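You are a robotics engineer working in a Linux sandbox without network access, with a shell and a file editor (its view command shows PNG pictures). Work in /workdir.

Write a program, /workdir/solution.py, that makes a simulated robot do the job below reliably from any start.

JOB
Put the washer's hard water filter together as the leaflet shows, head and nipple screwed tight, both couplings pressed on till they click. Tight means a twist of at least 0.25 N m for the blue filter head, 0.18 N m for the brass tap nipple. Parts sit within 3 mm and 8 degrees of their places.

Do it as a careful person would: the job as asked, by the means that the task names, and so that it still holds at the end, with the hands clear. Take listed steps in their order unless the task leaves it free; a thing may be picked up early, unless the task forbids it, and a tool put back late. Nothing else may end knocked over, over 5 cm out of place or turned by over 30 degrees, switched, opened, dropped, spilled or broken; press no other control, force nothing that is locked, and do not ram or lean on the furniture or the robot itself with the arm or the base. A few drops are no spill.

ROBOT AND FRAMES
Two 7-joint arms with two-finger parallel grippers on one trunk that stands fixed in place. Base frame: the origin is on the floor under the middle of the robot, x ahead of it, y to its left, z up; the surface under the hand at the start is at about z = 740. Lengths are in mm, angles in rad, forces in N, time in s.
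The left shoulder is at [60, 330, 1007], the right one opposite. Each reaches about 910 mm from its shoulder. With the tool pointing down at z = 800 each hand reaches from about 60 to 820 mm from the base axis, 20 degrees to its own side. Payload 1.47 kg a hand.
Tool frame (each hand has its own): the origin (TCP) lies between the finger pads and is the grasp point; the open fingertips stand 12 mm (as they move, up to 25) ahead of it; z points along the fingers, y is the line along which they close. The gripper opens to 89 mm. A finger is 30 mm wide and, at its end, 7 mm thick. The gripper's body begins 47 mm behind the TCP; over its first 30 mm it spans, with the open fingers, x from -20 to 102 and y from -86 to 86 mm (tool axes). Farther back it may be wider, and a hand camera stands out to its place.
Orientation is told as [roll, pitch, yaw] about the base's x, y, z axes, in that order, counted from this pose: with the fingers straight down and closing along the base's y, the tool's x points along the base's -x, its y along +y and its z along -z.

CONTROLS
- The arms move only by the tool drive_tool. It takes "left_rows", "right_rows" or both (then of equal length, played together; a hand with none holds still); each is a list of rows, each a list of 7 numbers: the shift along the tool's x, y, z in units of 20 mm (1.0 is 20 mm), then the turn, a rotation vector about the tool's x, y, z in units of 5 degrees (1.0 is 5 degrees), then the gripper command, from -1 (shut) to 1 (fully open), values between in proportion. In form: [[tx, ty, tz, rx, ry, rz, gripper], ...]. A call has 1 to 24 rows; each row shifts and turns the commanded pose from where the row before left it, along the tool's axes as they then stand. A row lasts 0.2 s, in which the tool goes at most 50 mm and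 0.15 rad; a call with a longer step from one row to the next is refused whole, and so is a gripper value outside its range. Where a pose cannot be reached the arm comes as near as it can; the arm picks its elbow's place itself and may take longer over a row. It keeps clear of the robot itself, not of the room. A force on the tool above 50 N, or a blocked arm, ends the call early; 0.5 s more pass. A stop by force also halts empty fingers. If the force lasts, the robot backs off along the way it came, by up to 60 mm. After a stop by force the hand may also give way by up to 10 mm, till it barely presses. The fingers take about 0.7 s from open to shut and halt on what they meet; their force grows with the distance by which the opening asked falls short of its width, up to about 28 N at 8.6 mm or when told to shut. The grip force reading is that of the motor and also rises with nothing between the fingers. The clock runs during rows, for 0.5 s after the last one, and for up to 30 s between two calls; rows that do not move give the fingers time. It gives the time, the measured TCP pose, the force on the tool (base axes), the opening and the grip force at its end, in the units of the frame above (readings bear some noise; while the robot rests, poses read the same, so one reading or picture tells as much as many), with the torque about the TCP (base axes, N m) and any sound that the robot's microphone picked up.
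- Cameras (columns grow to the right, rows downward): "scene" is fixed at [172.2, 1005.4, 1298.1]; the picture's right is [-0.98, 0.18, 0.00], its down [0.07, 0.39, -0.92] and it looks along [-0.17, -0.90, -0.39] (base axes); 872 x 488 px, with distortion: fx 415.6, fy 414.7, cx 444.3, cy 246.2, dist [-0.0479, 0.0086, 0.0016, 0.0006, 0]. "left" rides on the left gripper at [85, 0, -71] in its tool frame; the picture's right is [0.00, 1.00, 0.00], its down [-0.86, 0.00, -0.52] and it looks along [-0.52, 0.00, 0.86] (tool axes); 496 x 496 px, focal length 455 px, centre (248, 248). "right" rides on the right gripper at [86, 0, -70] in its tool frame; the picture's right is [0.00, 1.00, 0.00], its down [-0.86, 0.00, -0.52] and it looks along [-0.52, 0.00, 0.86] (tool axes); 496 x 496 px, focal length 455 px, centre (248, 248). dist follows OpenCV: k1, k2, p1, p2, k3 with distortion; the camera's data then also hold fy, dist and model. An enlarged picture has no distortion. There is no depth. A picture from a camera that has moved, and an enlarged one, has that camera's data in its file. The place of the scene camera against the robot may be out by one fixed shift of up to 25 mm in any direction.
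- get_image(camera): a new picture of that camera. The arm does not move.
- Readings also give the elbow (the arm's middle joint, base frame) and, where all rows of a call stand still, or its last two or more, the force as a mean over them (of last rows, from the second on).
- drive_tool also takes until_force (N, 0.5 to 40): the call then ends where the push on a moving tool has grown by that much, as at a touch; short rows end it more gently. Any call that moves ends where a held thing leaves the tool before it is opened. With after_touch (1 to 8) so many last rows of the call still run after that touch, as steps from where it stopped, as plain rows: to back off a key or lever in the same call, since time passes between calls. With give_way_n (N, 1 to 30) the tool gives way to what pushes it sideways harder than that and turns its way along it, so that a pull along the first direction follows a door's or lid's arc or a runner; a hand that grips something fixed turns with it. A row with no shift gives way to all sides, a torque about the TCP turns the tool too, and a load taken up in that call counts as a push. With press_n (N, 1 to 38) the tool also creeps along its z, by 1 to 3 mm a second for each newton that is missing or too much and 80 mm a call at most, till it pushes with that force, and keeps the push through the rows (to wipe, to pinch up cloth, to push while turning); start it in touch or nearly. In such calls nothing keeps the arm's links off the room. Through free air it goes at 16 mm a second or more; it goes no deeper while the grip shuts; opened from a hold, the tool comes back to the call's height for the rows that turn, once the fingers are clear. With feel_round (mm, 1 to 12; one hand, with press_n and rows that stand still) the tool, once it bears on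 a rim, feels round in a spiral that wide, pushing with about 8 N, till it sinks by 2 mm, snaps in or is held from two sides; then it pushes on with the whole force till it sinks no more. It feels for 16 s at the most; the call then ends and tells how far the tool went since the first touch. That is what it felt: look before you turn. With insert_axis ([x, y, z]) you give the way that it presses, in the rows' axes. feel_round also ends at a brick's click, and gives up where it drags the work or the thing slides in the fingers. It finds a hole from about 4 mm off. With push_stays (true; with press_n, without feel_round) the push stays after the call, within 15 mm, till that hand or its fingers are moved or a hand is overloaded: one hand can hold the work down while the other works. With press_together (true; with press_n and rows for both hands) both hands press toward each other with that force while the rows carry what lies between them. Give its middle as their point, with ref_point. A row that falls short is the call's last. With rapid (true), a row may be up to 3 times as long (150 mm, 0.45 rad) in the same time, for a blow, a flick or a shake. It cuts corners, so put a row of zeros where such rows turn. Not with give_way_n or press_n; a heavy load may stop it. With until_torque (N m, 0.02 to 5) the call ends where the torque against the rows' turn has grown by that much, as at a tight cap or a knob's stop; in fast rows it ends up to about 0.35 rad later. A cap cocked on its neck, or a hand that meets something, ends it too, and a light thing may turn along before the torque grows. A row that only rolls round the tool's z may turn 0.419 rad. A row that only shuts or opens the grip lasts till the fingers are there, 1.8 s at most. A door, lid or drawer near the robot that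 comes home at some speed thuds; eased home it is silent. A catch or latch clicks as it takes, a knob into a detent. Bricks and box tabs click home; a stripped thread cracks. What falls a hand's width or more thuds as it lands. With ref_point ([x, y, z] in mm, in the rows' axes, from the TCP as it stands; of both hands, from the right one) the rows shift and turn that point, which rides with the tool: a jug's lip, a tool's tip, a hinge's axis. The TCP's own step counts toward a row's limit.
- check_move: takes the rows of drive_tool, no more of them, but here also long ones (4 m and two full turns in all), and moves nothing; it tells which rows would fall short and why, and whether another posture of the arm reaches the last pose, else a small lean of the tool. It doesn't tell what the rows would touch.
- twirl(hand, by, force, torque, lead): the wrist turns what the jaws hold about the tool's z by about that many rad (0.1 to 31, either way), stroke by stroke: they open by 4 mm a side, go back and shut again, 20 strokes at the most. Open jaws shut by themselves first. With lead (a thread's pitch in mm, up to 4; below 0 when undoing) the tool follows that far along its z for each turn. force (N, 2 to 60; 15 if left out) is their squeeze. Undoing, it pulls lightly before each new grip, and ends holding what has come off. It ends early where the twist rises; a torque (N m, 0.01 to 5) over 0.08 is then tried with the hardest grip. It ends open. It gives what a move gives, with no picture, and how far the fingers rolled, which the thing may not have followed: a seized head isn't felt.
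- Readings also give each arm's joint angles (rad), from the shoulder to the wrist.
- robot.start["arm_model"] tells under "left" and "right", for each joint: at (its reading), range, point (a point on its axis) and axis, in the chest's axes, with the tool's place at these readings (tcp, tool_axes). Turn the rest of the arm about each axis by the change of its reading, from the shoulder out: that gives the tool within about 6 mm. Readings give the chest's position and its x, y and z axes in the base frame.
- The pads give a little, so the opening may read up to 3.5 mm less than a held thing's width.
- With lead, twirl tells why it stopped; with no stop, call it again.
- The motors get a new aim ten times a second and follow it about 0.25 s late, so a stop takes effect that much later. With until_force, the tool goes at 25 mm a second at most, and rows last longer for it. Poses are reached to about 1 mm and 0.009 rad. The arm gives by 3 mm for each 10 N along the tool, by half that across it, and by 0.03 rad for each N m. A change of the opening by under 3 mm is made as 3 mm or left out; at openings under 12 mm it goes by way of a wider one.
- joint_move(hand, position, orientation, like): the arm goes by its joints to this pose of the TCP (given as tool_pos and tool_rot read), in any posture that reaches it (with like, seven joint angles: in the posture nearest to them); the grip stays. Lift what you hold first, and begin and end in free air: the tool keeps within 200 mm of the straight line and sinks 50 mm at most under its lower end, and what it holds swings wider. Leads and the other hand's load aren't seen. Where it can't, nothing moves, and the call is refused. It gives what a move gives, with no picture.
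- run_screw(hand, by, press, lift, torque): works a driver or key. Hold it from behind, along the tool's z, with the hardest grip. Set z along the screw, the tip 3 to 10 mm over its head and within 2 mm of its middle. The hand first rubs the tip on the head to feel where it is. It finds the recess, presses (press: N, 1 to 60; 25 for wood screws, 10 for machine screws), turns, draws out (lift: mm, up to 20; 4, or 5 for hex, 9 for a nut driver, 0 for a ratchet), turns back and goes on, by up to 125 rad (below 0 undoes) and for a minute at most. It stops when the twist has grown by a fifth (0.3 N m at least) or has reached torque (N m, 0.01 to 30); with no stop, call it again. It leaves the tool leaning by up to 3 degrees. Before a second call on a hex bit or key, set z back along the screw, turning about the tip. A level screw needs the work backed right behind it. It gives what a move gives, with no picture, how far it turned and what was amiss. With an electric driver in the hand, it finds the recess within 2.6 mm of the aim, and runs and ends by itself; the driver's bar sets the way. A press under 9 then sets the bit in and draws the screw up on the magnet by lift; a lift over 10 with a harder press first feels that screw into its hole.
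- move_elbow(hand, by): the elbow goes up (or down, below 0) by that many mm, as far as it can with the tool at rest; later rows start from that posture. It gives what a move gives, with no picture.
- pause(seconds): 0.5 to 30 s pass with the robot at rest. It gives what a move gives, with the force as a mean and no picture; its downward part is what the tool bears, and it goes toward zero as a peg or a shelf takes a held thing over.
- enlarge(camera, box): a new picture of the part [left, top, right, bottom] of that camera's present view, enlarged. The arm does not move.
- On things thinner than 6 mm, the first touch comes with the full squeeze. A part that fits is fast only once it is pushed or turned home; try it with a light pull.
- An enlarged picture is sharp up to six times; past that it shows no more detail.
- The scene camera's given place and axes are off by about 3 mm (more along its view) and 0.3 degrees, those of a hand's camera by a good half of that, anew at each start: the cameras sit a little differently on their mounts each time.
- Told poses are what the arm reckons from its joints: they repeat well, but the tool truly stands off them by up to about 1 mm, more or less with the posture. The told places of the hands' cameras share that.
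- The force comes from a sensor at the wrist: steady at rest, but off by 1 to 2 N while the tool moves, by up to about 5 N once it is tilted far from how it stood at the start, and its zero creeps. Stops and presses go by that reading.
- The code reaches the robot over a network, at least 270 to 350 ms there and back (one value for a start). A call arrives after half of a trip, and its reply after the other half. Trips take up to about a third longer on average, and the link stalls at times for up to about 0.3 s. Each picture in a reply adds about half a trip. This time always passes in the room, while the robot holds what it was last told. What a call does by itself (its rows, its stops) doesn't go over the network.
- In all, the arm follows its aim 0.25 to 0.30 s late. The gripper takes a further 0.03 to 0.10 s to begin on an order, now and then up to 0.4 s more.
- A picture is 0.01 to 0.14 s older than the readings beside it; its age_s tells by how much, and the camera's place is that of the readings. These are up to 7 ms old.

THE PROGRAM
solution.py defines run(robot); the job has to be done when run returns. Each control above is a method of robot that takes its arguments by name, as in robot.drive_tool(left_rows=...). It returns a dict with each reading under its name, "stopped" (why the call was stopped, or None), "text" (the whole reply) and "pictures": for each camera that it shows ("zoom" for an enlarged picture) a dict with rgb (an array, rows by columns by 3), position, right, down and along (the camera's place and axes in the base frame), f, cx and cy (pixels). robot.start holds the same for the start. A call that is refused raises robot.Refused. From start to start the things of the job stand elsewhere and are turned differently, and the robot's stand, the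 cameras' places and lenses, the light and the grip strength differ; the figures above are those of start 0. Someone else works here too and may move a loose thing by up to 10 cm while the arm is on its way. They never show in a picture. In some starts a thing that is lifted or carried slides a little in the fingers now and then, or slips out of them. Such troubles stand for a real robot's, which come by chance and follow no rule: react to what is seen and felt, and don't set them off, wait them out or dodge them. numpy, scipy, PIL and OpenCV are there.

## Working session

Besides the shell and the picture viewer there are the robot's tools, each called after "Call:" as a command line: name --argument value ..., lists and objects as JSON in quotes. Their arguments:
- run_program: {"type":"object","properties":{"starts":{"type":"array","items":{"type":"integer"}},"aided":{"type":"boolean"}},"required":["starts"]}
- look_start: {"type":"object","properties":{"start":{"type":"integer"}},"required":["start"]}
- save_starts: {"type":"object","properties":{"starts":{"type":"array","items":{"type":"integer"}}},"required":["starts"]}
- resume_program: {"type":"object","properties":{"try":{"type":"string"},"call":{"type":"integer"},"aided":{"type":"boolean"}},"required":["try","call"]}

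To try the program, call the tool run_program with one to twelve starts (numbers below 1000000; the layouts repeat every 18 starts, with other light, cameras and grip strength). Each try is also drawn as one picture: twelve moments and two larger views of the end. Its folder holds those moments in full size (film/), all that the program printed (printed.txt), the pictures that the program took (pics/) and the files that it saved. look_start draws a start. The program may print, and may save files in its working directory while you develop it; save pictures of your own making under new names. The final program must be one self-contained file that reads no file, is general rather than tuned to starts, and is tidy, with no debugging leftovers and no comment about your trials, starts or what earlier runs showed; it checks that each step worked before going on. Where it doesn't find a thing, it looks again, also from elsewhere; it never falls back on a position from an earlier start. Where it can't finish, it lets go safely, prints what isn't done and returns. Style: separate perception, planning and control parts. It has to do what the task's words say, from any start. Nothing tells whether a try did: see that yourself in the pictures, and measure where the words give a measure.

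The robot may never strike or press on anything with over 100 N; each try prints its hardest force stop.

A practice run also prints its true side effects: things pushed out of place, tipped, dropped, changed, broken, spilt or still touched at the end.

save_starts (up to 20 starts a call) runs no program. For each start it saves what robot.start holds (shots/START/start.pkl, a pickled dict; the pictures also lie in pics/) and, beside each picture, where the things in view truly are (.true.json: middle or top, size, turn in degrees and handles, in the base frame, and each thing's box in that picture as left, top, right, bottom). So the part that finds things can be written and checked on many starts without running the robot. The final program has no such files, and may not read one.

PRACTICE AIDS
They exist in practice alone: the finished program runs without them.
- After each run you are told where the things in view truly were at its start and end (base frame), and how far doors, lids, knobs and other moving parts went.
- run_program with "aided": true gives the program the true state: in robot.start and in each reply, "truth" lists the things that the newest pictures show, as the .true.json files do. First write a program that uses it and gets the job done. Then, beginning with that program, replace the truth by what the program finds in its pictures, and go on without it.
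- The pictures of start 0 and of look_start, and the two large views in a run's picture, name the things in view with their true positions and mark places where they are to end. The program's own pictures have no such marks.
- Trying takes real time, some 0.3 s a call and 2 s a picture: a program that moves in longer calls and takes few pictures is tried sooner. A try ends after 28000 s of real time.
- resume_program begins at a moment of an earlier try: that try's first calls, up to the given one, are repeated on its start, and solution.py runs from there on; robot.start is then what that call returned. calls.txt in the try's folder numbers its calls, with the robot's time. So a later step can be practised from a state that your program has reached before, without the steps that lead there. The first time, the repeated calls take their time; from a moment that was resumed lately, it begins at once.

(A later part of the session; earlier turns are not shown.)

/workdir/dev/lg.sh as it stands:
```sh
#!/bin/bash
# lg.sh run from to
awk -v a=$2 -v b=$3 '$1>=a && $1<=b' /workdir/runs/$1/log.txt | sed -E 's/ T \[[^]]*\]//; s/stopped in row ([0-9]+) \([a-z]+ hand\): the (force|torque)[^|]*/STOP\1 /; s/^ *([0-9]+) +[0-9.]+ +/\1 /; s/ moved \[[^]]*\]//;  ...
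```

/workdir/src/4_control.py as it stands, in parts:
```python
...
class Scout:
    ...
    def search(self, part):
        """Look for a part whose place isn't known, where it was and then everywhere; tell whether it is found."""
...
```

```bash
cd /workdir; ls runs | tail -30; grep -n "SEAT screen\|SEAT .*washer" runs/035_*/log.txt | head -3; W=200 dev/lg.sh $(ls runs | grep ^035 | head -1) 0 9999 | grep -A22 "SEAT.*washer" | head -60
```

```text
031_start100
031_start103
031_start104
031_start105
031_start106
031_start107
031_start109
031_start113
031_start115
031_start117
031_start119
031_start98
032_start106
033_start103
034_start103
035_start200
035_start201
035_start202
035_start203
035_start204
035_start205
035_start206
035_start207
035_start208
035_start209
035_start210
035_start211
036_start206
037_start206
038_start206
runs/035_start200/log.txt:319: 268  597.5 SEAT left screen washer
runs/035_start201/log.txt:263: 224  507.4 SEAT right screen washer
runs/035_start202/log.txt:246: 208  503.6 SEAT right screen washer
268 SEAT left screen washer
269 L joint [441.7, 117.7, 954.7] h2 l0 dq0.03 F [0.2, 0.1, -0.2] o 10.8 
270 fit_landmark p72 filter head m0.80 at [441.7 118.4 846.5] tilt 0.0 h76 err [-0.3 0.4 0.5] true tilt 0
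271 fit_in_hand p73 screen washer m0.39 at [442.2 117.4 930.8] tilt 0.2 h2 err [-0.8 -0.6 0.8] true tilt 1
272 R pause [280.3, -364.7, 1079.5] h80 l0 F [-0.3, 0.5, -0.1] o 66.1 
273 L rows6 g5 f6 [441.2, 118.3, 897.7] h2 l0 F [0.6, 0.2, 0.0] o 10.8 
274 L rows1 g5 [441.3, 118.2, 898.1] h2 l0 F [0.5, 0.2, -0.1] o 10.8 
275 L rows10 g5 f12 [441.7, 118.4, 887.1] h2 l0 F [-0.8, 0.6, 2.5] o 10.8 
276 L rows1 g5 [441.6, 118.2, 888.2] h2 l0 F [0.0, 0.0, -0.2] o 10.8 
277 L rows1 g23 [441.7, 118.1, 888.4] h2 l0 F [0.0, 0.1, -0.2] o 22.8 
278 L rows7 g23 [441.4, 118.2, 963.4] h2 l0 F [0.2, 0.3, -0.1] o 22.8 
279 L rows1 g89 [441.6, 118.2, 963.2] h2 l0 F [0.3, 0.2, -0.3] o 88.9 
280 L joint [449.6, 118.5, 955.2] h2 l3 dq0.01 F [-0.2, 0.3, -0.3] o 88.9 
281 fit_landmark p74 filter head m0.81 at [441.8 118.4 846.5] tilt 0.0 h76 err [-0.2 0.4 0.5] true tilt 0
282 paint p75 red 0.00
282 paint p75 red 0.44
282 PEER screen washer (True, False) ([442.0, 119.0, 857.0], 0)
282 FIT tap nipple
282 STATION_BOWL
282 TAKE left tap nipple cost 4.5
283 L rows1 g46 [449.6, 118.7, 955.3] h2 l3 F [-0.1, 0.2, -0.5] o 45.8 
284 L joint [684.5, -2.1, 818.0] h-95 l50 dq0.04 F [0.0, 1.3, -0.1] o 45.8 
285 recheck p76 tap nipple m0.72 at [679. -72.4 753.9] tilt 92.7 h85 err [-0. 0.6 -0.1] true tilt 92
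```

```bash
cd /workdir; cat src/2_perception.py
```

```text
# =====================================================================================
# Perception
# =====================================================================================

WOOD_COLOUR = np.array([180.0, 160.0, 131.0])
USUAL_BRIGHTNESS = 128.0  # of the wood in a picture
EDGE_BINS = 8
GOOD_MATCH, FAIR_MATCH, POOR_MATCH = 0.5, 0.35, 0.2
CLEARLY_BETTER = 0.07
BY_MATCH = attrgetter("match")


def ramp(value, zero, one):
    return np.clip((value - zero) / (one - zero), 0, 1)


def band(value, low, high, soft):
    return ramp(value, low - soft, low) * ramp(value, high + soft, high)


def paint_maps(rgb):
    """How much each pixel looks like each paint, in a picture balanced on the table's wood."""
    hue, chroma, light = cv2.split(cv2.cvtColor(rgb / np.float32(WOOD_COLOUR[0]), cv2.COLOR_RGB2HSV))
    hue = (hue + 60) % 360 - 60
    neutral = ramp(chroma, 0.21, 0.13)
    bright = ramp(light, 1.15, 1.3) * ramp(chroma, 0.25, 0.35)
    vivid = np.maximum(ramp(chroma, 0.38, 0.52), bright)
    maps = {
        BLUE: band(hue, 190, 225, 20) * ramp(chroma, 0.08, 0.22),
        GREEN: band(hue, 100, 160, 25) * ramp(chroma, 0.08, 0.2),
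        RED: band(hue, -15, 9, 8) * ramp(chroma, 0.25, 0.42),
        ORANGE: band(hue, 20, 40, 8) * vivid + 0.8 * band(hue, 48, 52, 8) * bright,
        BRASS: band(hue, 35, 56, 7) * vivid,
        YELLOW: band(hue, 41, 62, 6) * vivid * ramp(light, 0.15, 0.6),
        WHITE: neutral * ramp(light, 0.7, 1.15),
        STEEL: np.maximum(neutral, ramp(chroma, 0.4, 0.3) * ramp(light, 0.7, 0.45) * 0.7),
        GREY: ramp(chroma, 0.24, 0.14) * band(light, 0.3, 0.8, 0.3),
        BLACK: ramp(light, 0.7, 0.4) * ramp(chroma, 0.42, 0.28),
        WOOD: band(hue, 28, 48, 8) * band(chroma, 0.23, 0.36, 0.07) * band(light, 0.45, 1.4, 0.15),
    }
    return np.clip([maps[paint] for paint in range(len(PAINTS))], 0, 1).astype(np.float32)


def finger_boxes(opening):
    """The corners of boxes round the fingers and their links, in the tool frame."""
    tip, inner = finger_reach(opening), opening / 2
    spans = [((-16, 16), (inner - 0.3, inner + 8), (tip + 1, tip - 12)),
             ((-16, 16), (inner - 0.3, inner + 15), (tip - 10, tip - 38)),
             ((-12, 12), (inner + 3, inner + 45), (tip - 30, -60))]
    return [np.array(list(product(*span))) * [1, side, 1] for span in spans for side in (1, -1)]


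def camera_pose(picture):
    axes = np.column_stack([picture["right"], picture["down"], picture["along"]])
    return Pose(np.array(picture["position"], float), Rotation.from_matrix(axes).as_matrix())


class Lens:
    """What has been learnt about one hand's camera: its colour cast and how it truly sits."""

    PLACE = np.array([85.15, 0.0, -70.15])  # in the tool frame
    MOUNT_SPREAD = np.array([1.5, 1.5, 2.2, 0.003, 0.003, 0.003])

    def __init__(self, picture, tool):
        self.mount = Pose(self.PLACE, tool.R.T @ camera_pose(picture).R)
        self.offsets = []  # of the camera's told places from where the tool's readings put it
        self.focal, self.size = picture["f"], picture["rgb"].shape[0]
        self.centre = np.array([picture["cx"], picture["cy"]])
        self.cast = None
        self.error = np.zeros(6)
        self.calibrated = False

    @staticmethod
    def corrected(camera, error):
        return camera @ Pose(error[:3], turn(error[3:]))

    def pose_in(self, picture, tool):
        """The camera's pose for this picture, brought into line with the tool's readings."""
        told = camera_pose(picture)
        self.offsets.append(told.p - tool.apply(self.PLACE))
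        return told.shifted(-np.median(self.offsets, axis=0))

    def box_round(self, tool, point, radius):
        """The part of the camera's view that shows a ball round this point."""
        seen = (tool @ self.mount).inverse().apply(point)
        half = np.clip(self.focal * radius / seen[2], self.size / 12, self.size / 2)
        x, y = np.clip(self.centre + self.focal * seen[:2] / seen[2], half, self.size - half)
        return [float(v) for v in (x - half, y - half, x + half, y + half)]

    def learn_cast(self, picture):
        """Take the colour cast from a picture whose middle shows mostly table."""
        middle = slice(self.size // 4, 3 * self.size // 4)
        cast = WOOD_COLOUR / np.median(picture["rgb"][middle, middle, :3], axis=(0, 1))
        self.cast = cast / cast[1]

    def calibrate(self, sightings):
        """Find the mounting error that makes views of one point agree; return what is left, in mm."""
        rays = [view.camera.inverse().apply(point) for view, point in sightings]
        height = sightings[0][1][2]

        def misfits(unknowns):
            cameras = [self.corrected(view.told, unknowns[:6]) for view, _ in sightings]
            return np.concatenate([(camera.p + camera.R @ ray * (height - camera.p[2]) / (camera.R @ ray)[2])[:2]
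                                   - unknowns[6:] for camera, ray in zip(cameras, rays)])

        best = least_squares(lambda x: np.concatenate([misfits(x) / 0.15, x[:6] / self.MOUNT_SPREAD]),
                             np.concatenate([np.zeros(6), sightings[0][1][:2]]), x_scale="jac").x
        left_over = float(np.abs(misfits(best)).max())
        if left_over < 0.6:
            self.error, self.calibrated = best[:6], True
        return left_over


class View:
    """One picture of a hand's camera, made ready for matching shapes near `focus`."""

    MARGIN = 90

    def __init__(self, picture, lens, tool, opening, focus):
        self.told = lens.pose_in(picture, tool)
        self.tool = self.told @ lens.mount.inverse()
        self.camera = lens.corrected(self.told, lens.error)
        self.eye = self.camera.p
        self.focal, self.centre = picture["f"], np.array([picture["cx"], picture["cy"]]) - 0.5
        self.scale = self.focal / np.linalg.norm(focus - self.eye)
        rgb = np.asarray(picture["rgb"], np.float32)[..., :3]
        self.clear = np.ones(rgb.shape[:2], np.uint8)
        for box in finger_boxes(opening):
            self.cover(self.tool.apply(box), 0.0 if lens.calibrated else 2.5)
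        self.rgb = self._balanced(rgb * lens.cast.astype(np.float32))
        self.shrink = min(1.0, 1.6 / self.scale)

    def _balanced(self, rgb):
        sample = rgb[::4, ::4]
        hue, chroma, light = cv2.split(cv2.cvtColor(sample, cv2.COLOR_RGB2HSV))
        wood = (self.clear[::4, ::4] > 0) & (hue > 25) & (hue < 50) & (chroma > 0.2) & (chroma < 0.4) & (light > 40)
        trust = ramp(wood.mean(), 0.03, 0.3)
        brightness = USUAL_BRIGHTNESS + (trust * (np.percentile(light[wood], 60) - USUAL_BRIGHTNESS) if trust else 0.0)
        return rgb * np.float32(WOOD_COLOUR[0] / brightness)

    def project(self, points):
        seen = (points - self.eye) @ self.camera.R
        return self.centre + self.focal * seen[..., :2] / np.maximum(seen[..., 2:], 1.0)

    def on_level(self, pixels, z):
        flat = (np.asarray(pixels, float) - self.centre) / self.focal
        rays = np.concatenate([flat, np.ones(flat.shape[:-1] + (1,))], -1) @ self.camera.R.T
        return self.eye + rays * (z - self.eye[2]) / np.minimum(rays[..., 2:], -0.05)

    def cover(self, points, margin=0.0):
        """Leave out the region in which these points lie."""
        points = np.concatenate([points + margin * side * axis for axis in self.camera.R.T[:2] for side in (1, -1)])
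        cv2.fillConvexPoly(self.clear, cv2.convexHull(np.round(self.project(points)).astype(np.int32)), 0)

    def shows(self, points):
        pixels = np.round(self.project(points)).astype(int)
        inside = ((pixels >= 2) & (pixels < len(self.clear) - 2)).all(-1)
        pixels = pixels * inside[..., None]
        return inside & (self.clear[pixels[..., 1], pixels[..., 0]] > 0)

    def _shrunk(self, image):
        return cv2.resize(image, None, fx=self.shrink, fy=self.shrink, interpolation=cv2.INTER_AREA)

    def small(self, points):
        """Where points fall in the reduced maps."""
        return (self.project(points) + 0.5) * self.shrink - 0.5

    @cached_property
    def tone(self):
        return cv2.GaussianBlur(np.sqrt(self.rgb), (0, 0), 1.0)

    @cached_property
    def paints(self):
        return paint_maps(cv2.GaussianBlur(self._shrunk(self.rgb), (0, 0), 0.6))

    @cached_property
    def darkness(self):
        return ramp(self._shrunk(self.rgb)[..., 1], 150, 60)

    @cached_property
    def clear_small(self):
        return self._shrunk(self.clear.astype(np.float32)) > 0.9

    @cached_property
    def evidence(self):
        """Maps of paints and of edges in each direction, framed by a margin that tells nothing."""
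        tone = cv2.GaussianBlur(np.sqrt(self._shrunk(self.rgb)), (0, 0), 0.7)
        gx, gy = (cv2.Sobel(tone, cv2.CV_32F, *order) / 8 for order in ((1, 0), (0, 1)))
        slopes = [np.linalg.norm(gx * np.cos(a) + gy * np.sin(a), axis=2) for a in np.arange(EDGE_BINS) * np.pi / EDGE_BINS]
        whole = np.sqrt((gx ** 2 + gy ** 2).sum(2))
        edges = [cv2.GaussianBlur((slope ** 2 / (whole ** 2 + 0.12)) ** 2, (0, 0), 0.6) for slope in slopes]
        maps = np.where(self.clear_small, np.concatenate([self.paints, edges]), 0.25).astype(np.float32)
        return np.pad(maps, ((0, 0), (self.MARGIN,) * 2, (self.MARGIN,) * 2), constant_values=0.25)

    def edge_normals(self, features):
        pixels = self.project(features.edges)
        return pixels, unit(self.project(features.edges + 0.1 * features.tangents) - pixels)[:, ::-1] * [1, -1]

    def nearest_edges(self, pixels, normals, reach):
        """Distance along each normal to the clearest edge within reach, and its contrast."""
        steps = np.arange(-np.ceil(reach) - 1.5, np.ceil(reach) + 1.6, 0.5)
        line = (pixels[:, None] + normals[:, None] * steps[:, None]).astype(np.float32)
        tones = cv2.remap(self.tone, line[..., 0], line[..., 1], cv2.INTER_LINEAR, borderMode=cv2.BORDER_REPLICATE)
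        contrast, steps = np.linalg.norm(tones[:, 4:] - tones[:, :-4], axis=2), steps[2:-2]
        left, middle, right = contrast[:, :-2], contrast[:, 1:-1], contrast[:, 2:]
        peaks = middle * ((middle >= left) & (middle > right))
        row, best = np.arange(len(pixels)), np.argmax(peaks * np.exp(-(steps[1:-1] / reach) ** 2), 1)
        left, middle, right = left[row, best], middle[row, best], right[row, best]
        offset = np.clip(0.25 * (right - left) / np.maximum(2 * middle - left - right, 1e-6), -0.25, 0.25)
        return steps[1:-1][best] + offset, peaks[row, best]


def match_shifts(view, thing, shifts):
    """How well the thing, moved by each of the shifts, explains the picture (0 to 1)."""
    features = thing.part.shape.features(thing.pose, view.eye)
    if not len(features.faces) or not len(features.edges):
        return np.zeros(len(shifts))
    maps = view.evidence
    size = maps.shape[1]
    moves = np.round(view.small(thing.middle + shifts) - view.small(thing.middle)).astype(int)

    def mean_at(points, layers):
        pixels = np.round(view.small(points)).astype(int) + view.MARGIN
        places = np.clip(pixels + moves[:, None], 0, size - 1)
        return maps.ravel()[(layers * size + places[..., 1]) * size + places[..., 0]].mean(1)

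    normals = view.edge_normals(features)[1]
    directions = np.round(np.arctan2(normals[:, 1], normals[:, 0]) * EDGE_BINS / np.pi).astype(int) % EDGE_BINS
    thin = slice(None, None, 1 + len(normals) // 150)
    outline = mean_at(features.edges[thin], len(PAINTS) + directions[thin])
    paint = mean_at(features.faces, features.paints)
    apart = 1 - mean_at(features.fringe, thing.part.key_paint) if len(features.fringe) else 1.0
    return np.sqrt(outline * paint * apart)


def best_match(view, guesses, reach, step=1.5, axes=np.eye(3)[:2]):
    """The best of the guesses, each tried at all shifts along the axes within reach."""
    offsets = np.arange(-round(reach / step), round(reach / step) + 1) * step
    shifts = np.array(list(product(offsets, repeat=len(axes)))) @ axes
    best = replace(guesses[0], match=0.0)
    for guess in guesses:
        scores = match_shifts(view, guess, shifts)
        if scores.max() > best.match:
            best = Thing(guess.part, guess.pose.shifted(shifts[scores.argmax()]), float(scores.max()))
    return best


def refine(view, thing, freedom, axes=np.eye(3)):
    """Fit the thing's edges to the picture.

    `freedom` gives the expected error of three shifts along `axes` and three turns about them.
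    """
    change = np.zeros(6)
    middle, pose = thing.middle, thing.pose
    for reach in (2.5, 1.8, 1.2, 0.8, 0.6, 0.5):
        features = thing.part.shape.features(pose, view.eye).kept(view.shows)
        if len(features.edges) < 20:
            return replace(thing, match=0.0)
        pixels, normals = view.edge_normals(features)
        distances, contrast = view.nearest_edges(pixels, normals, max(1.5, reach * view.scale))
        motions = list(axes.T) + [np.cross(axis, features.edges - middle) for axis in axes.T]
        slopes = np.column_stack([np.sum((view.project(features.edges + 1e-3 * m) - pixels) * normals, 1) * 1e3
                                  for m in motions])
        spread, step = max(0.7, 0.25 * reach * view.scale), np.zeros(6)
        prior = 1 / np.maximum(freedom, 1e-5) ** 2
        for _ in range(4):
            weights = 0.1 * np.minimum(contrast / 0.8, 1) ** 2 / (spread ** 2 + (distances - slopes @ step) ** 2)
            step = np.linalg.solve(slopes.T * weights @ slopes + np.diag(prior),
                                   slopes.T @ (weights * distances) - prior * change)
        change += step
        rotation = turn(axes @ change[3:])
        pose = Pose(middle + axes @ change[:3] + rotation @ (thing.pose.p - middle), rotation @ thing.pose.R)
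    fitted = Thing(thing.part, pose)
    return replace(fitted, match=float(match_shifts(view, fitted, np.zeros((1, 3)))[0]))


def resting(part, place, heading, tilt, floor=TABLE):
    """The part at rest on a level floor, with its middle over this place."""
    axes = tilted(heading, tilt)
    if part is BOWL:
        return Thing(part, Pose(at_height(place, floor), axes))
    origin = place - axes[:, 2] * part.shape.height / 2
    return Thing(part, Pose(at_height(origin, floor + part.shape.depth_below(axes[:, 2])), axes))


def ways_to_rest(part, view, spot):
    """All the ways in which the part could rest so as to show its key paint at this pixel."""
    if part is BOWL:
        centre = view.on_level(spot, TABLE + BASE_HEIGHT)
        return [resting(part, centre - 25 * level(h), h, 0.0) for h in HEADINGS]
    floors = (TABLE + REST_HEIGHT, TABLE) if part is RING else (TABLE,)
    ways = [(0.0, 0.0, floor) for floor in floors]
    ways += [(h, tilt, TABLE) for tilt in part.lies_at for h in (HEADINGS[:12] if part.reversible else HEADINGS)]
    guesses = []
    for way in ways:
        guess = resting(part, np.zeros(3), *way)
        guesses.append(resting(part, view.on_level(spot, guess.middle[2]), *way))
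    return guesses


def settle(view, thing):
    """Refine a thing that rests on the table, or on something level."""
    if thing.part is BOWL:
        return refine(view, thing, np.array([5, 5, 0, 0, 0, 0.2]))
    if abs(thing.pose.z[2]) > 0.99:
        return refine(view, thing, np.array([5, 5, 0, 0, 0, 0]))
    return refine(view, thing, np.array([5, 5, 0.3, 0, 0.05, 0.2]), tilted(heading_of(thing.pose.z)))


def likely_spots(view, part, allowed, count):
    """Pixels round which the part's key paint stands out from the table."""
    size = view.scale * view.shrink * (38 if part is BOWL else part.shape.radius)
    paint = view.darkness if part is RING else view.paints[part.key_paint]
    inside, around = (cv2.GaussianBlur(paint * view.clear_small, (0, 0), k * size) for k in (0.55, 1.6))
    response = inside - 0.8 * around
    on_wood = cv2.GaussianBlur(view.paints[WOOD], (0, 0), size + 12 * view.scale * view.shrink) > 0.25
    rows, columns = np.nonzero((response == ndimage.maximum_filter(response, int(size) | 1)) & (response > 0.025) & on_wood)
    spots = (np.column_stack([columns, rows]) + 0.5) / view.shrink - 0.5
    spots = spots[np.argsort(-response[rows, columns])]
    return [spot for spot in spots if allowed(view.on_level(spot, TABLE + 10))][:count]


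def detect_at(view, part, spot, reach=14.0):
    """The best way in which the part could rest about this pixel."""
    rough = [best_match(view, [guess], reach, reach / 7) for guess in ways_to_rest(part, view, spot)]
    rough = sorted(rough, key=BY_MATCH, reverse=True)[:3]
    return max([settle(view, best_match(view, [thing], reach / 7, 0.7)) for thing in rough
                if thing.match >= 0.6 * rough[0].match], key=BY_MATCH)


def detect(view, part, allowed, count=3):
    """Places where the picture seems to show the part, the likeliest first."""
    found = [detect_at(view, part, spot, 30.0 if part is BOWL else 14.0)
             for spot in likely_spots(view, part, allowed, count)]
    return sorted(found, key=BY_MATCH, reverse=True)


def identify(view, guess, parts):
    """Which of the parts an enlarged view shows where this one was guessed."""
    spot = view.project(guess.middle)
    rivals = [recheck(view, guess)]
    if guess.part is not BOWL:
        rivals += [detect_at(view, part, spot) for part in parts if part is not guess.part]
    return max(rivals, key=BY_MATCH)


def recheck(view, thing):
    """The thing as this picture shows it, if it is still about where it was."""
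    if thing.part is BOWL:
        turned = [Thing(BOWL, thing.pose.rolled(angle * DEG)) for angle in (0, -6, 6)]
        as_before = refine(view, thing, np.array([1.0, 1.0, 0, 0, 0, 0.02]))
        afresh, margin = settle(view, best_match(view, turned, 9.0, 1.0)), 0.04
    else:
        as_before = settle(view, best_match(view, [thing], 9.0, 1.0))
        afresh = detect_at(view, thing.part, view.project(thing.middle))
        margin = CLEARLY_BETTER if abs(afresh.tilt - as_before.tilt) > 45 * DEG else 0.02
    return afresh if afresh.match > as_before.match + margin else as_before


def fit_landmark(view, landmark):
    """Where an upright part of the filter is, at its known height."""
    return refine(view, best_match(view, [landmark], 5.0, 0.7), np.array([3.0, 3.0, 0, 0, 0, 0]))


def fit_droop(view, load):
    """How a ring hangs from the fingers that hold its wall."""
    grip = UP * finger_reach(RING.width)
    droops = np.arange(-24, 25, 1.5) * DEG
    hangs = [Pose(grip, turn([droop, 0, 0])) @ load.pose.shifted(-grip) for droop in droops]
    matches = np.array([best_match(view, [Thing(RING, view.tool @ hang)], 1.5, 0.5, view.tool.R.T[:2]).match for hang in hangs])
    best = np.argmax(matches - 0.5 * np.minimum(np.abs(droops), 0.1))
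    return Thing(RING, hangs[best], float(matches[best]))


def fit_in_hand(view, load):
    """Where a held part sits between the fingers: a little aside, or sunk along their pads."""
    if load.part is RING:
        return fit_droop(view, load)
    expected = Thing(load.part, view.tool @ load.pose)
    sight, across = unit(expected.middle - view.eye), view.tool.R[:, 1]
    axes = np.column_stack([unit(np.cross(across, sight)), across, sight])
    sunk = best_match(view, [replace(expected, pose=expected.pose.shifted(-4 * UP))], 9.0, 0.5, UP[None])
    kept, sunk = (refine(view, guess, np.array([1.0, 0.2, 2.0, 0.0, 0.01, 0.0]), axes) for guess in (expected, sunk))
    best = sunk if sunk.match > kept.match + CLEARLY_BETTER else kept
    aside, down = (np.linalg.solve(np.column_stack([way, across, sight]), best.middle - expected.middle)[0] * way
                   for way in (unit(np.cross(across, UP)), UP))
    shift = aside if np.linalg.norm(aside) < 1.8 else down
    return Thing(load.part, view.tool.inverse() @ expected.pose.shifted(shift), best.match)


def paint_share(view, points, paint):
    """How much of this paint the picture shows at these points."""
    columns, rows = np.round(view.small(points[view.shows(points)])).astype(int).T
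    return float(view.paints[paint][rows, columns].sum()) / max(len(rows), 1)


def shows_paint(view, thing):
    """Whether the picture has the thing's key paint where it should be."""
    features = thing.part.shape.features(thing.pose, view.eye)
    return paint_share(view, features.faces[features.paints == thing.part.key_paint], thing.part.key_paint) > 0.25


def shows_ribs(view, strainer):
    """Whether light and dark alternate round the strainer's disc."""
    pixels = np.round(view.project(strainer.pose.apply(Solid.around(15.0, 2.8, np.arange(0, 360, 4) * DEG)))).astype(int)
    tones = view.tone[..., 1][tuple(np.clip(pixels, 0, len(view.tone) - 1).T[::-1])]
    return np.median(np.abs(np.diff(tones))) > 0.22


def fit_height(view, thing, low, high):
    """The part, kept on its upright axis, at the height between these that suits the picture best."""
    middle = Thing(thing.part, Pose(at_height(thing.pose.p, TABLE + (low + high) / 2), thing.pose.R))
    guesses = [replace(middle, pose=middle.pose.shifted(UP * z)) for z in np.arange(low - high, high - low + 1, 8.0) / 2]
    up_and_across = np.array([UP, unit(np.cross(UP, view.eye - middle.middle))])
    return refine(view, best_match(view, guesses, 3.0, 0.5, up_and_across), np.array([0.3, 0.3, 2.0, 0.01, 0.01, 0.0]))


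def fit_ring(view, home):
    """The ring as it lies on its flange, is wedged aslant on the neck or rests on the rim."""
    across = unit(np.cross(UP, view.eye - home.middle))

    def fitted(ways, freedom):
        guesses = [Thing(RING, Pose(at_height(home.pose.p, TABLE + height), tilted(*way))) for height, *way in ways]
        ring = refine(view, best_match(view, guesses, 3.0, 1.0), np.array(freedom))
        top = ring.pose.apply(Solid.around(25.6, 5.0, np.arange(0, 360, 3) * DEG))
        top = top[np.argsort(top @ across)]
        black = np.mean([paint_share(view, flank, BLACK) for flank in (top[:15], top[-15:])])
        return replace(ring, match=ring.match * float(ramp(black, 0.1, 0.8)))

    aslant = [(height, heading, tilt * DEG) for height, tilt in ((93.5, 12), (94.5, 16), (94.5, 21))
              for heading in HEADINGS[::2]]
    return max(fitted([(home.pose.p[2] - TABLE, 0.0)], [1.0, 1.0, 1.0, 0.01, 0.01, 0.0]),
               fitted(aslant + [(NECK_TOP, 0.0)], [1.5, 1.5, 1.5, 0.08, 0.08, 0.0]), key=BY_MATCH)


class Room:
    """The table as the pictures show it: its near edge, the wall at its right and what stands on it."""

    CELL = 5.0
    XS, YS = np.arange(150, 1000, CELL), np.arange(-750, 460, CELL)
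    LEAFLET_LEAN = 33 * DEG

    def __init__(self):
        self.cells = np.stack(np.broadcast_arrays(self.XS[:, None], self.YS, TABLE), -1)
        self.colours = []
        self.near, self.wall, self.doubt = 250.0, -490.0, 90.0
        self.back = np.full(len(self.YS), 2000.0)
        self.clutter = []

    def add(self, view):
        pixels = view.project(self.cells).astype(np.float32)
        colour = cv2.remap(cv2.blur(view.rgb, (3, 3)), pixels[..., 0], pixels[..., 1], cv2.INTER_LINEAR)
        self.colours.append(np.where(view.shows(self.cells)[..., None], colour, np.nan))

    @staticmethod
    def _rise(places, layers, within):
        """Where, along the first axis of the layers, the values rise most."""
        steps = np.ma.masked_invalid(np.concatenate([layer[3:] - layer[:-3] for layer in layers], 1))
        rises = np.ma.median(steps, axis=1).filled(0.0) * (steps.count(1) > 20)
        middles = (places[3:] + places[:-3]) / 2
        return float(middles[np.argmax(np.convolve(rises, np.ones(3), "same") * within(middles))])

    def measure(self, things):
        """Work out the bounds; every thing that was found lies inside them."""
        places = np.array([thing.middle[:2] for thing in things])
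        self.doubt = 5.0
        light = [np.log(colour[:, self.YS > -450, 0] + 5) for colour in self.colours]
        self.near = self._rise(self.XS, light, lambda x: x < places[:, 0].min() - 15)
        warmth = [np.log((colour[..., 1] + 5) / (colour[..., 2] + 5))[self.XS > self.near + 20].T for colour in self.colours]
        self.wall = self._rise(self.YS, warmth, lambda y: y < places[:, 1].min() - 15)
        wood = np.max([paint_maps(np.nan_to_num(colour))[WOOD] for colour in self.colours], 0)
        seen = np.any([np.isfinite(colour[..., 0]) for colour in self.colours], 0)
        apart = np.linalg.norm(self.cells[:, :, None, :2] - places, axis=-1).min(-1)
        other = (wood < 0.35) & seen & (apart > 45) & (self.XS[:, None] > self.near + 25) & (self.YS > self.wall + 30)
        large = other & ndimage.binary_opening(ndimage.binary_closing(other, np.ones((3, 3))) | ~seen, np.ones((14, 14)))
        large = ndimage.binary_opening(large, np.ones((3, 14)))
        self.back = ndimage.minimum_filter1d(np.where(large, self.XS[:, None], 2000.0).min(0), 13)
        small = ndimage.binary_opening(other & (apart > 110) & (self.XS[:, None] < self.back - 20), np.ones((3, 3)))
        self.clutter = [(*self.cells[box].mean((0, 1))[:2], self.CELL * np.hypot(*small[box].shape) / 2, TABLE + 40)
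                        for box in ndimage.find_objects(ndimage.label(small)[0])]

    def behind(self, points):
        return np.interp(points[..., 1], self.YS, self.back)

    def clearance(self, points):
        """Distance to the wall, or to the leaflet that leans back from its foot."""
        leaflet = ((self.behind(points) - points[..., 0]) * np.cos(self.LEAFLET_LEAN)
                   + (points[..., 2] - TABLE) * np.sin(self.LEAFLET_LEAN))
        return np.minimum(points[..., 1] - self.wall, leaflet)

    def holds(self, point):
        """Whether a part may lie here."""
        return self.inset(point) > -self.doubt and point[0] < 830 and point[1] < 400

    def inset(self, points):
        """How far inside the table's bounds the points lie."""
        return np.minimum.reduce([points[..., 0] - self.near, points[..., 1] - self.wall, self.behind(points) - points[..., 0]])
```

```bash
cd /workdir; cat > /tmp/bias.py <<'E'
import re,glob,numpy as np,collections
D=collections.defaultdict(list); first=collections.defaultdict(list)
for f in sorted(glob.glob('runs/0[23]*_start*/log.txt')):
    if int(f.split('/')[1][:3])<26: continue
    L=open(f).read().split('\n'); part=None
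    for i,l in enumerate(L):
        m=re.search(r'SEAT (left|right) (.*)',l)
        if m: part=m.group(2).strip(); side=m.group(1); n=0; first[part].append([f,0]); continue
        if re.search(r' (FIT|MAKE_SAFE|INSPECT|PEER|TAKE) ',l+' '): part=None
        if not part: continue
        m=re.search(r'[LR] (joint|rows\S+).* h(-?\d+) l(\d+)',l)
        if m: h=np.radians(float(m.group(2)))
        m=re.search(r'fit_landmark.*err \[(.*?)\]',l)
        if m: el=np.array(m.group(1).split(),float)
        if 'fit_in_hand' in l: first[part][-1][1]+=1
        m=re.search(r'fit_in_hand.*err \[(.*?)\]',l)
        if m:
            e=np.array(m.group(1).split(),float); n+=1
            d=(el-e)[:2]   # true load - true seat at the goal
            if n==1: D[part].append((d@[np.cos(h),np.sin(h)], d@[-np.sin(h),np.cos(h)], el[:2]@[np.cos(h),np.sin(h)], e[:2]@[np.cos(h),np.sin(h)]))
for k,v in D.items():
    v=np.array(v); c=collections.Counter(x[1] for x in first[k])
    print(f"{k:18s} n{len(v)} med {np.median(v,0).round(2)} sd {v.std(0).round(2)}", sorted(c.items()))
E
python3 /tmp/bias.py
```

```text
sealing ring       n40 med [ 0.2  -0.5  -0.05 -0.2 ] sd [30.39  5.28  0.63 30.61] [(1, 39), (2, 1)]
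steel strainer     n36 med [ 1.28 -0.06  0.15 -1.14] sd [0.55 0.34 0.64 0.74] [(0, 2), (1, 36)]
white cartridge    n36 med [ 0.31 -0.16 -0.15 -0.61] sd [0.45 0.55 0.55 0.53] [(1, 33), (2, 3)]
green divider      n36 med [ 0.88  0.18 -0.04 -0.87] sd [0.49 0.45 0.48 0.46] [(1, 36)]
orange cartridge   n36 med [ 0.68 -0.01  0.1  -0.64] sd [0.68 0.44 0.55 0.57] [(1, 36)]
filter head        n34 med [ 0.61 -0.21  0.14 -0.41] sd [0.77 0.38 0.48 0.84] [(0, 1), (1, 34)]
screen washer      n33 med [ 0.59  0.11  0.14 -0.68] sd [0.63 0.46 0.51 0.78] [(1, 31), (2, 2)]
tap nipple         n34 med [ 0.91 -0.17  0.2  -0.92] sd [0.55 0.42 0.46 0.62] [(1, 28), (2, 1), (7, 4), (10, 1)]
yellow coupling    n38 med [-0.13 -0.12 -0.43 -0.32] sd [0.58 0.45 0.49 0.5 ] [(1, 30), (2, 5), (3, 2), (5, 1)]
grey coupling      n32 med [ 0.35 -0.29 -0.41 -0.52] sd [0.74 0.5  0.48 0.68] [(1, 24), (2, 6), (3, 1), (4, 1)]
```

```bash
cd /workdir; cat > /tmp/bias2.py <<'E'
import re,glob,numpy as np,collections
D=collections.defaultdict(list)
for f in sorted(glob.glob('runs/0[23]*_start*/log.txt')):
    if int(f.split('/')[1][:3])<26: continue
    L=open(f).read().split('\n'); part=None
    for i,l in enumerate(L):
        m=re.search(r'SEAT (left|right) (.*)',l)
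        if m: part=m.group(2).strip(); side=m.group(1); n=0; continue
        if re.search(r' (FIT|MAKE_SAFE|INSPECT|PEER|TAKE) ',l+' '): part=None
        if not part: continue
        m=re.search(r'[LR] (joint|rows\S+).* h(-?\d+) l(\d+)',l)
        if m: h=np.radians(float(m.group(2))); lean=float(m.group(3))
        m=re.search(r'fit_landmark.*err \[(.*?)\]',l)
        if m: el=np.array(m.group(1).split(),float)
        m=re.search(r'fit_in_hand.*moved \[(.*?)\].*err \[(.*?)\]',l)
        if m:
            mv=np.array(m.group(1).split(),float); e=np.array(m.group(2).split(),float); n+=1
            x=np.array([np.cos(h),np.sin(h),0])
            if n==1 and np.abs(e).max()<4: D[part,side,lean>20].append((mv@x,e@x,e[2],el@x,(el-e)@x,lean))
for k,v in sorted(D.items()):
    v=np.array(v); print(f"{k[0]:18s}{k[1]:6s}{k[2]!s:6s} n{len(v):3d} moved/err/errz/lm/rel/lean {v.mean(0).round(2)} sd {v.std(0).round(2)}")
E
python3 /tmp/bias2.py
```

```text
filter head       left  False  n  8 moved/err/errz/lm/rel/lean [-0.33 -0.11 -0.3   0.27  0.38  0.  ] sd [0.46 0.55 0.37 0.41 0.54 0.  ]
filter head       right False  n 26 moved/err/errz/lm/rel/lean [-0.4  -0.48 -0.19  0.13  0.61  0.23] sd [0.65 0.89 0.48 0.5  0.82 1.15]
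green divider     left  False  n 17 moved/err/errz/lm/rel/lean [-0.06 -0.76 -0.04 -0.14  0.62  0.35] sd [0.53 0.48 0.34 0.45 0.47 1.41]
green divider     right False  n 19 moved/err/errz/lm/rel/lean [-0.1  -0.78 -0.22  0.02  0.79  0.32] sd [0.54 0.44 0.26 0.49 0.49 1.34]
grey coupling     left  False  n 13 moved/err/errz/lm/rel/lean [-4.700e-01 -3.000e-01  1.000e-02 -1.500e-01  1.600e-01  1.431e+01] sd [0.69 0.83 0.35 0.47 0.73 2.92]
grey coupling     right False  n 19 moved/err/errz/lm/rel/lean [-0.31 -0.64 -0.03 -0.41  0.23 12.  ] sd [0.65 0.5  0.52 0.47 0.75 0.  ]
orange cartridge  left  False  n 20 moved/err/errz/lm/rel/lean [-0.04 -0.8  -0.11  0.01  0.81  0.  ] sd [0.49 0.5  0.41 0.56 0.72 0.  ]
orange cartridge  right False  n 16 moved/err/errz/lm/rel/lean [-0.2  -0.37 -0.05  0.28  0.65  1.5 ] sd [0.48 0.55 0.29 0.5  0.63 3.97]
screen washer     left  False  n  7 moved/err/errz/lm/rel/lean [ 0.06 -0.76  0.13 -0.02  0.74  0.  ] sd [0.51 0.83 0.3  0.61 0.5  0.  ]
screen washer     right False  n 26 moved/err/errz/lm/rel/lean [-0.04 -0.43  0.04  0.1   0.53  2.31] sd [0.51 0.75 0.4  0.47 0.65 4.43]
sealing ring      left  False  n 28 moved/err/errz/lm/rel/lean [ 0.   -0.21 -0.31 -0.1   0.11  0.  ] sd [0.01 0.64 0.56 0.56 0.63 0.  ]
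sealing ring      right False  n 10 moved/err/errz/lm/rel/lean [ 0.    0.05 -0.14  0.12  0.07  0.1 ] sd [0.01 0.76 0.61 0.69 0.42 0.3 ]
steel strainer    left  False  n 20 moved/err/errz/lm/rel/lean [-0.42 -0.95 -0.16  0.07  1.01  0.9 ] sd [0.67 0.72 0.42 0.69 0.46 2.86]
steel strainer    right False  n 16 moved/err/errz/lm/rel/lean [-0.48 -1.08 -0.33  0.15  1.23  0.  ] sd [0.43 0.75 0.41 0.56 0.62 0.  ]
tap nipple        left  False  n  9 moved/err/errz/lm/rel/lean [-0.25 -1.08 -0.23  0.04  1.12  0.  ] sd [0.34 0.54 0.41 0.41 0.4  0.  ]
tap nipple        right False  n 25 moved/err/errz/lm/rel/lean [-0.28 -0.79  0.07  0.15  0.94  0.  ] sd [0.5  0.63 0.39 0.47 0.59 0.  ]
white cartridge   left  False  n 15 moved/err/errz/lm/rel/lean [ 0.16 -0.62  0.05 -0.25  0.38  0.  ] sd [0.68 0.46 0.35 0.52 0.4  0.  ]
white cartridge   right False  n 21 moved/err/errz/lm/rel/lean [ 0.07 -0.45  0.05 -0.23  0.23  0.  ] sd [0.58 0.56 0.21 0.56 0.48 0.  ]
yellow coupling   left  False  n  8 moved/err/errz/lm/rel/lean [ 0.   -0.18  0.15 -0.44 -0.26  0.  ] sd [0.45 0.4  0.49 0.43 0.6  0.  ]
yellow coupling   right False  n 30 moved/err/errz/lm/rel/lean [-0.32 -0.43  0.01 -0.48 -0.05  0.  ] sd [0.47 0.51 0.34 0.51 0.56 0.  ]
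```

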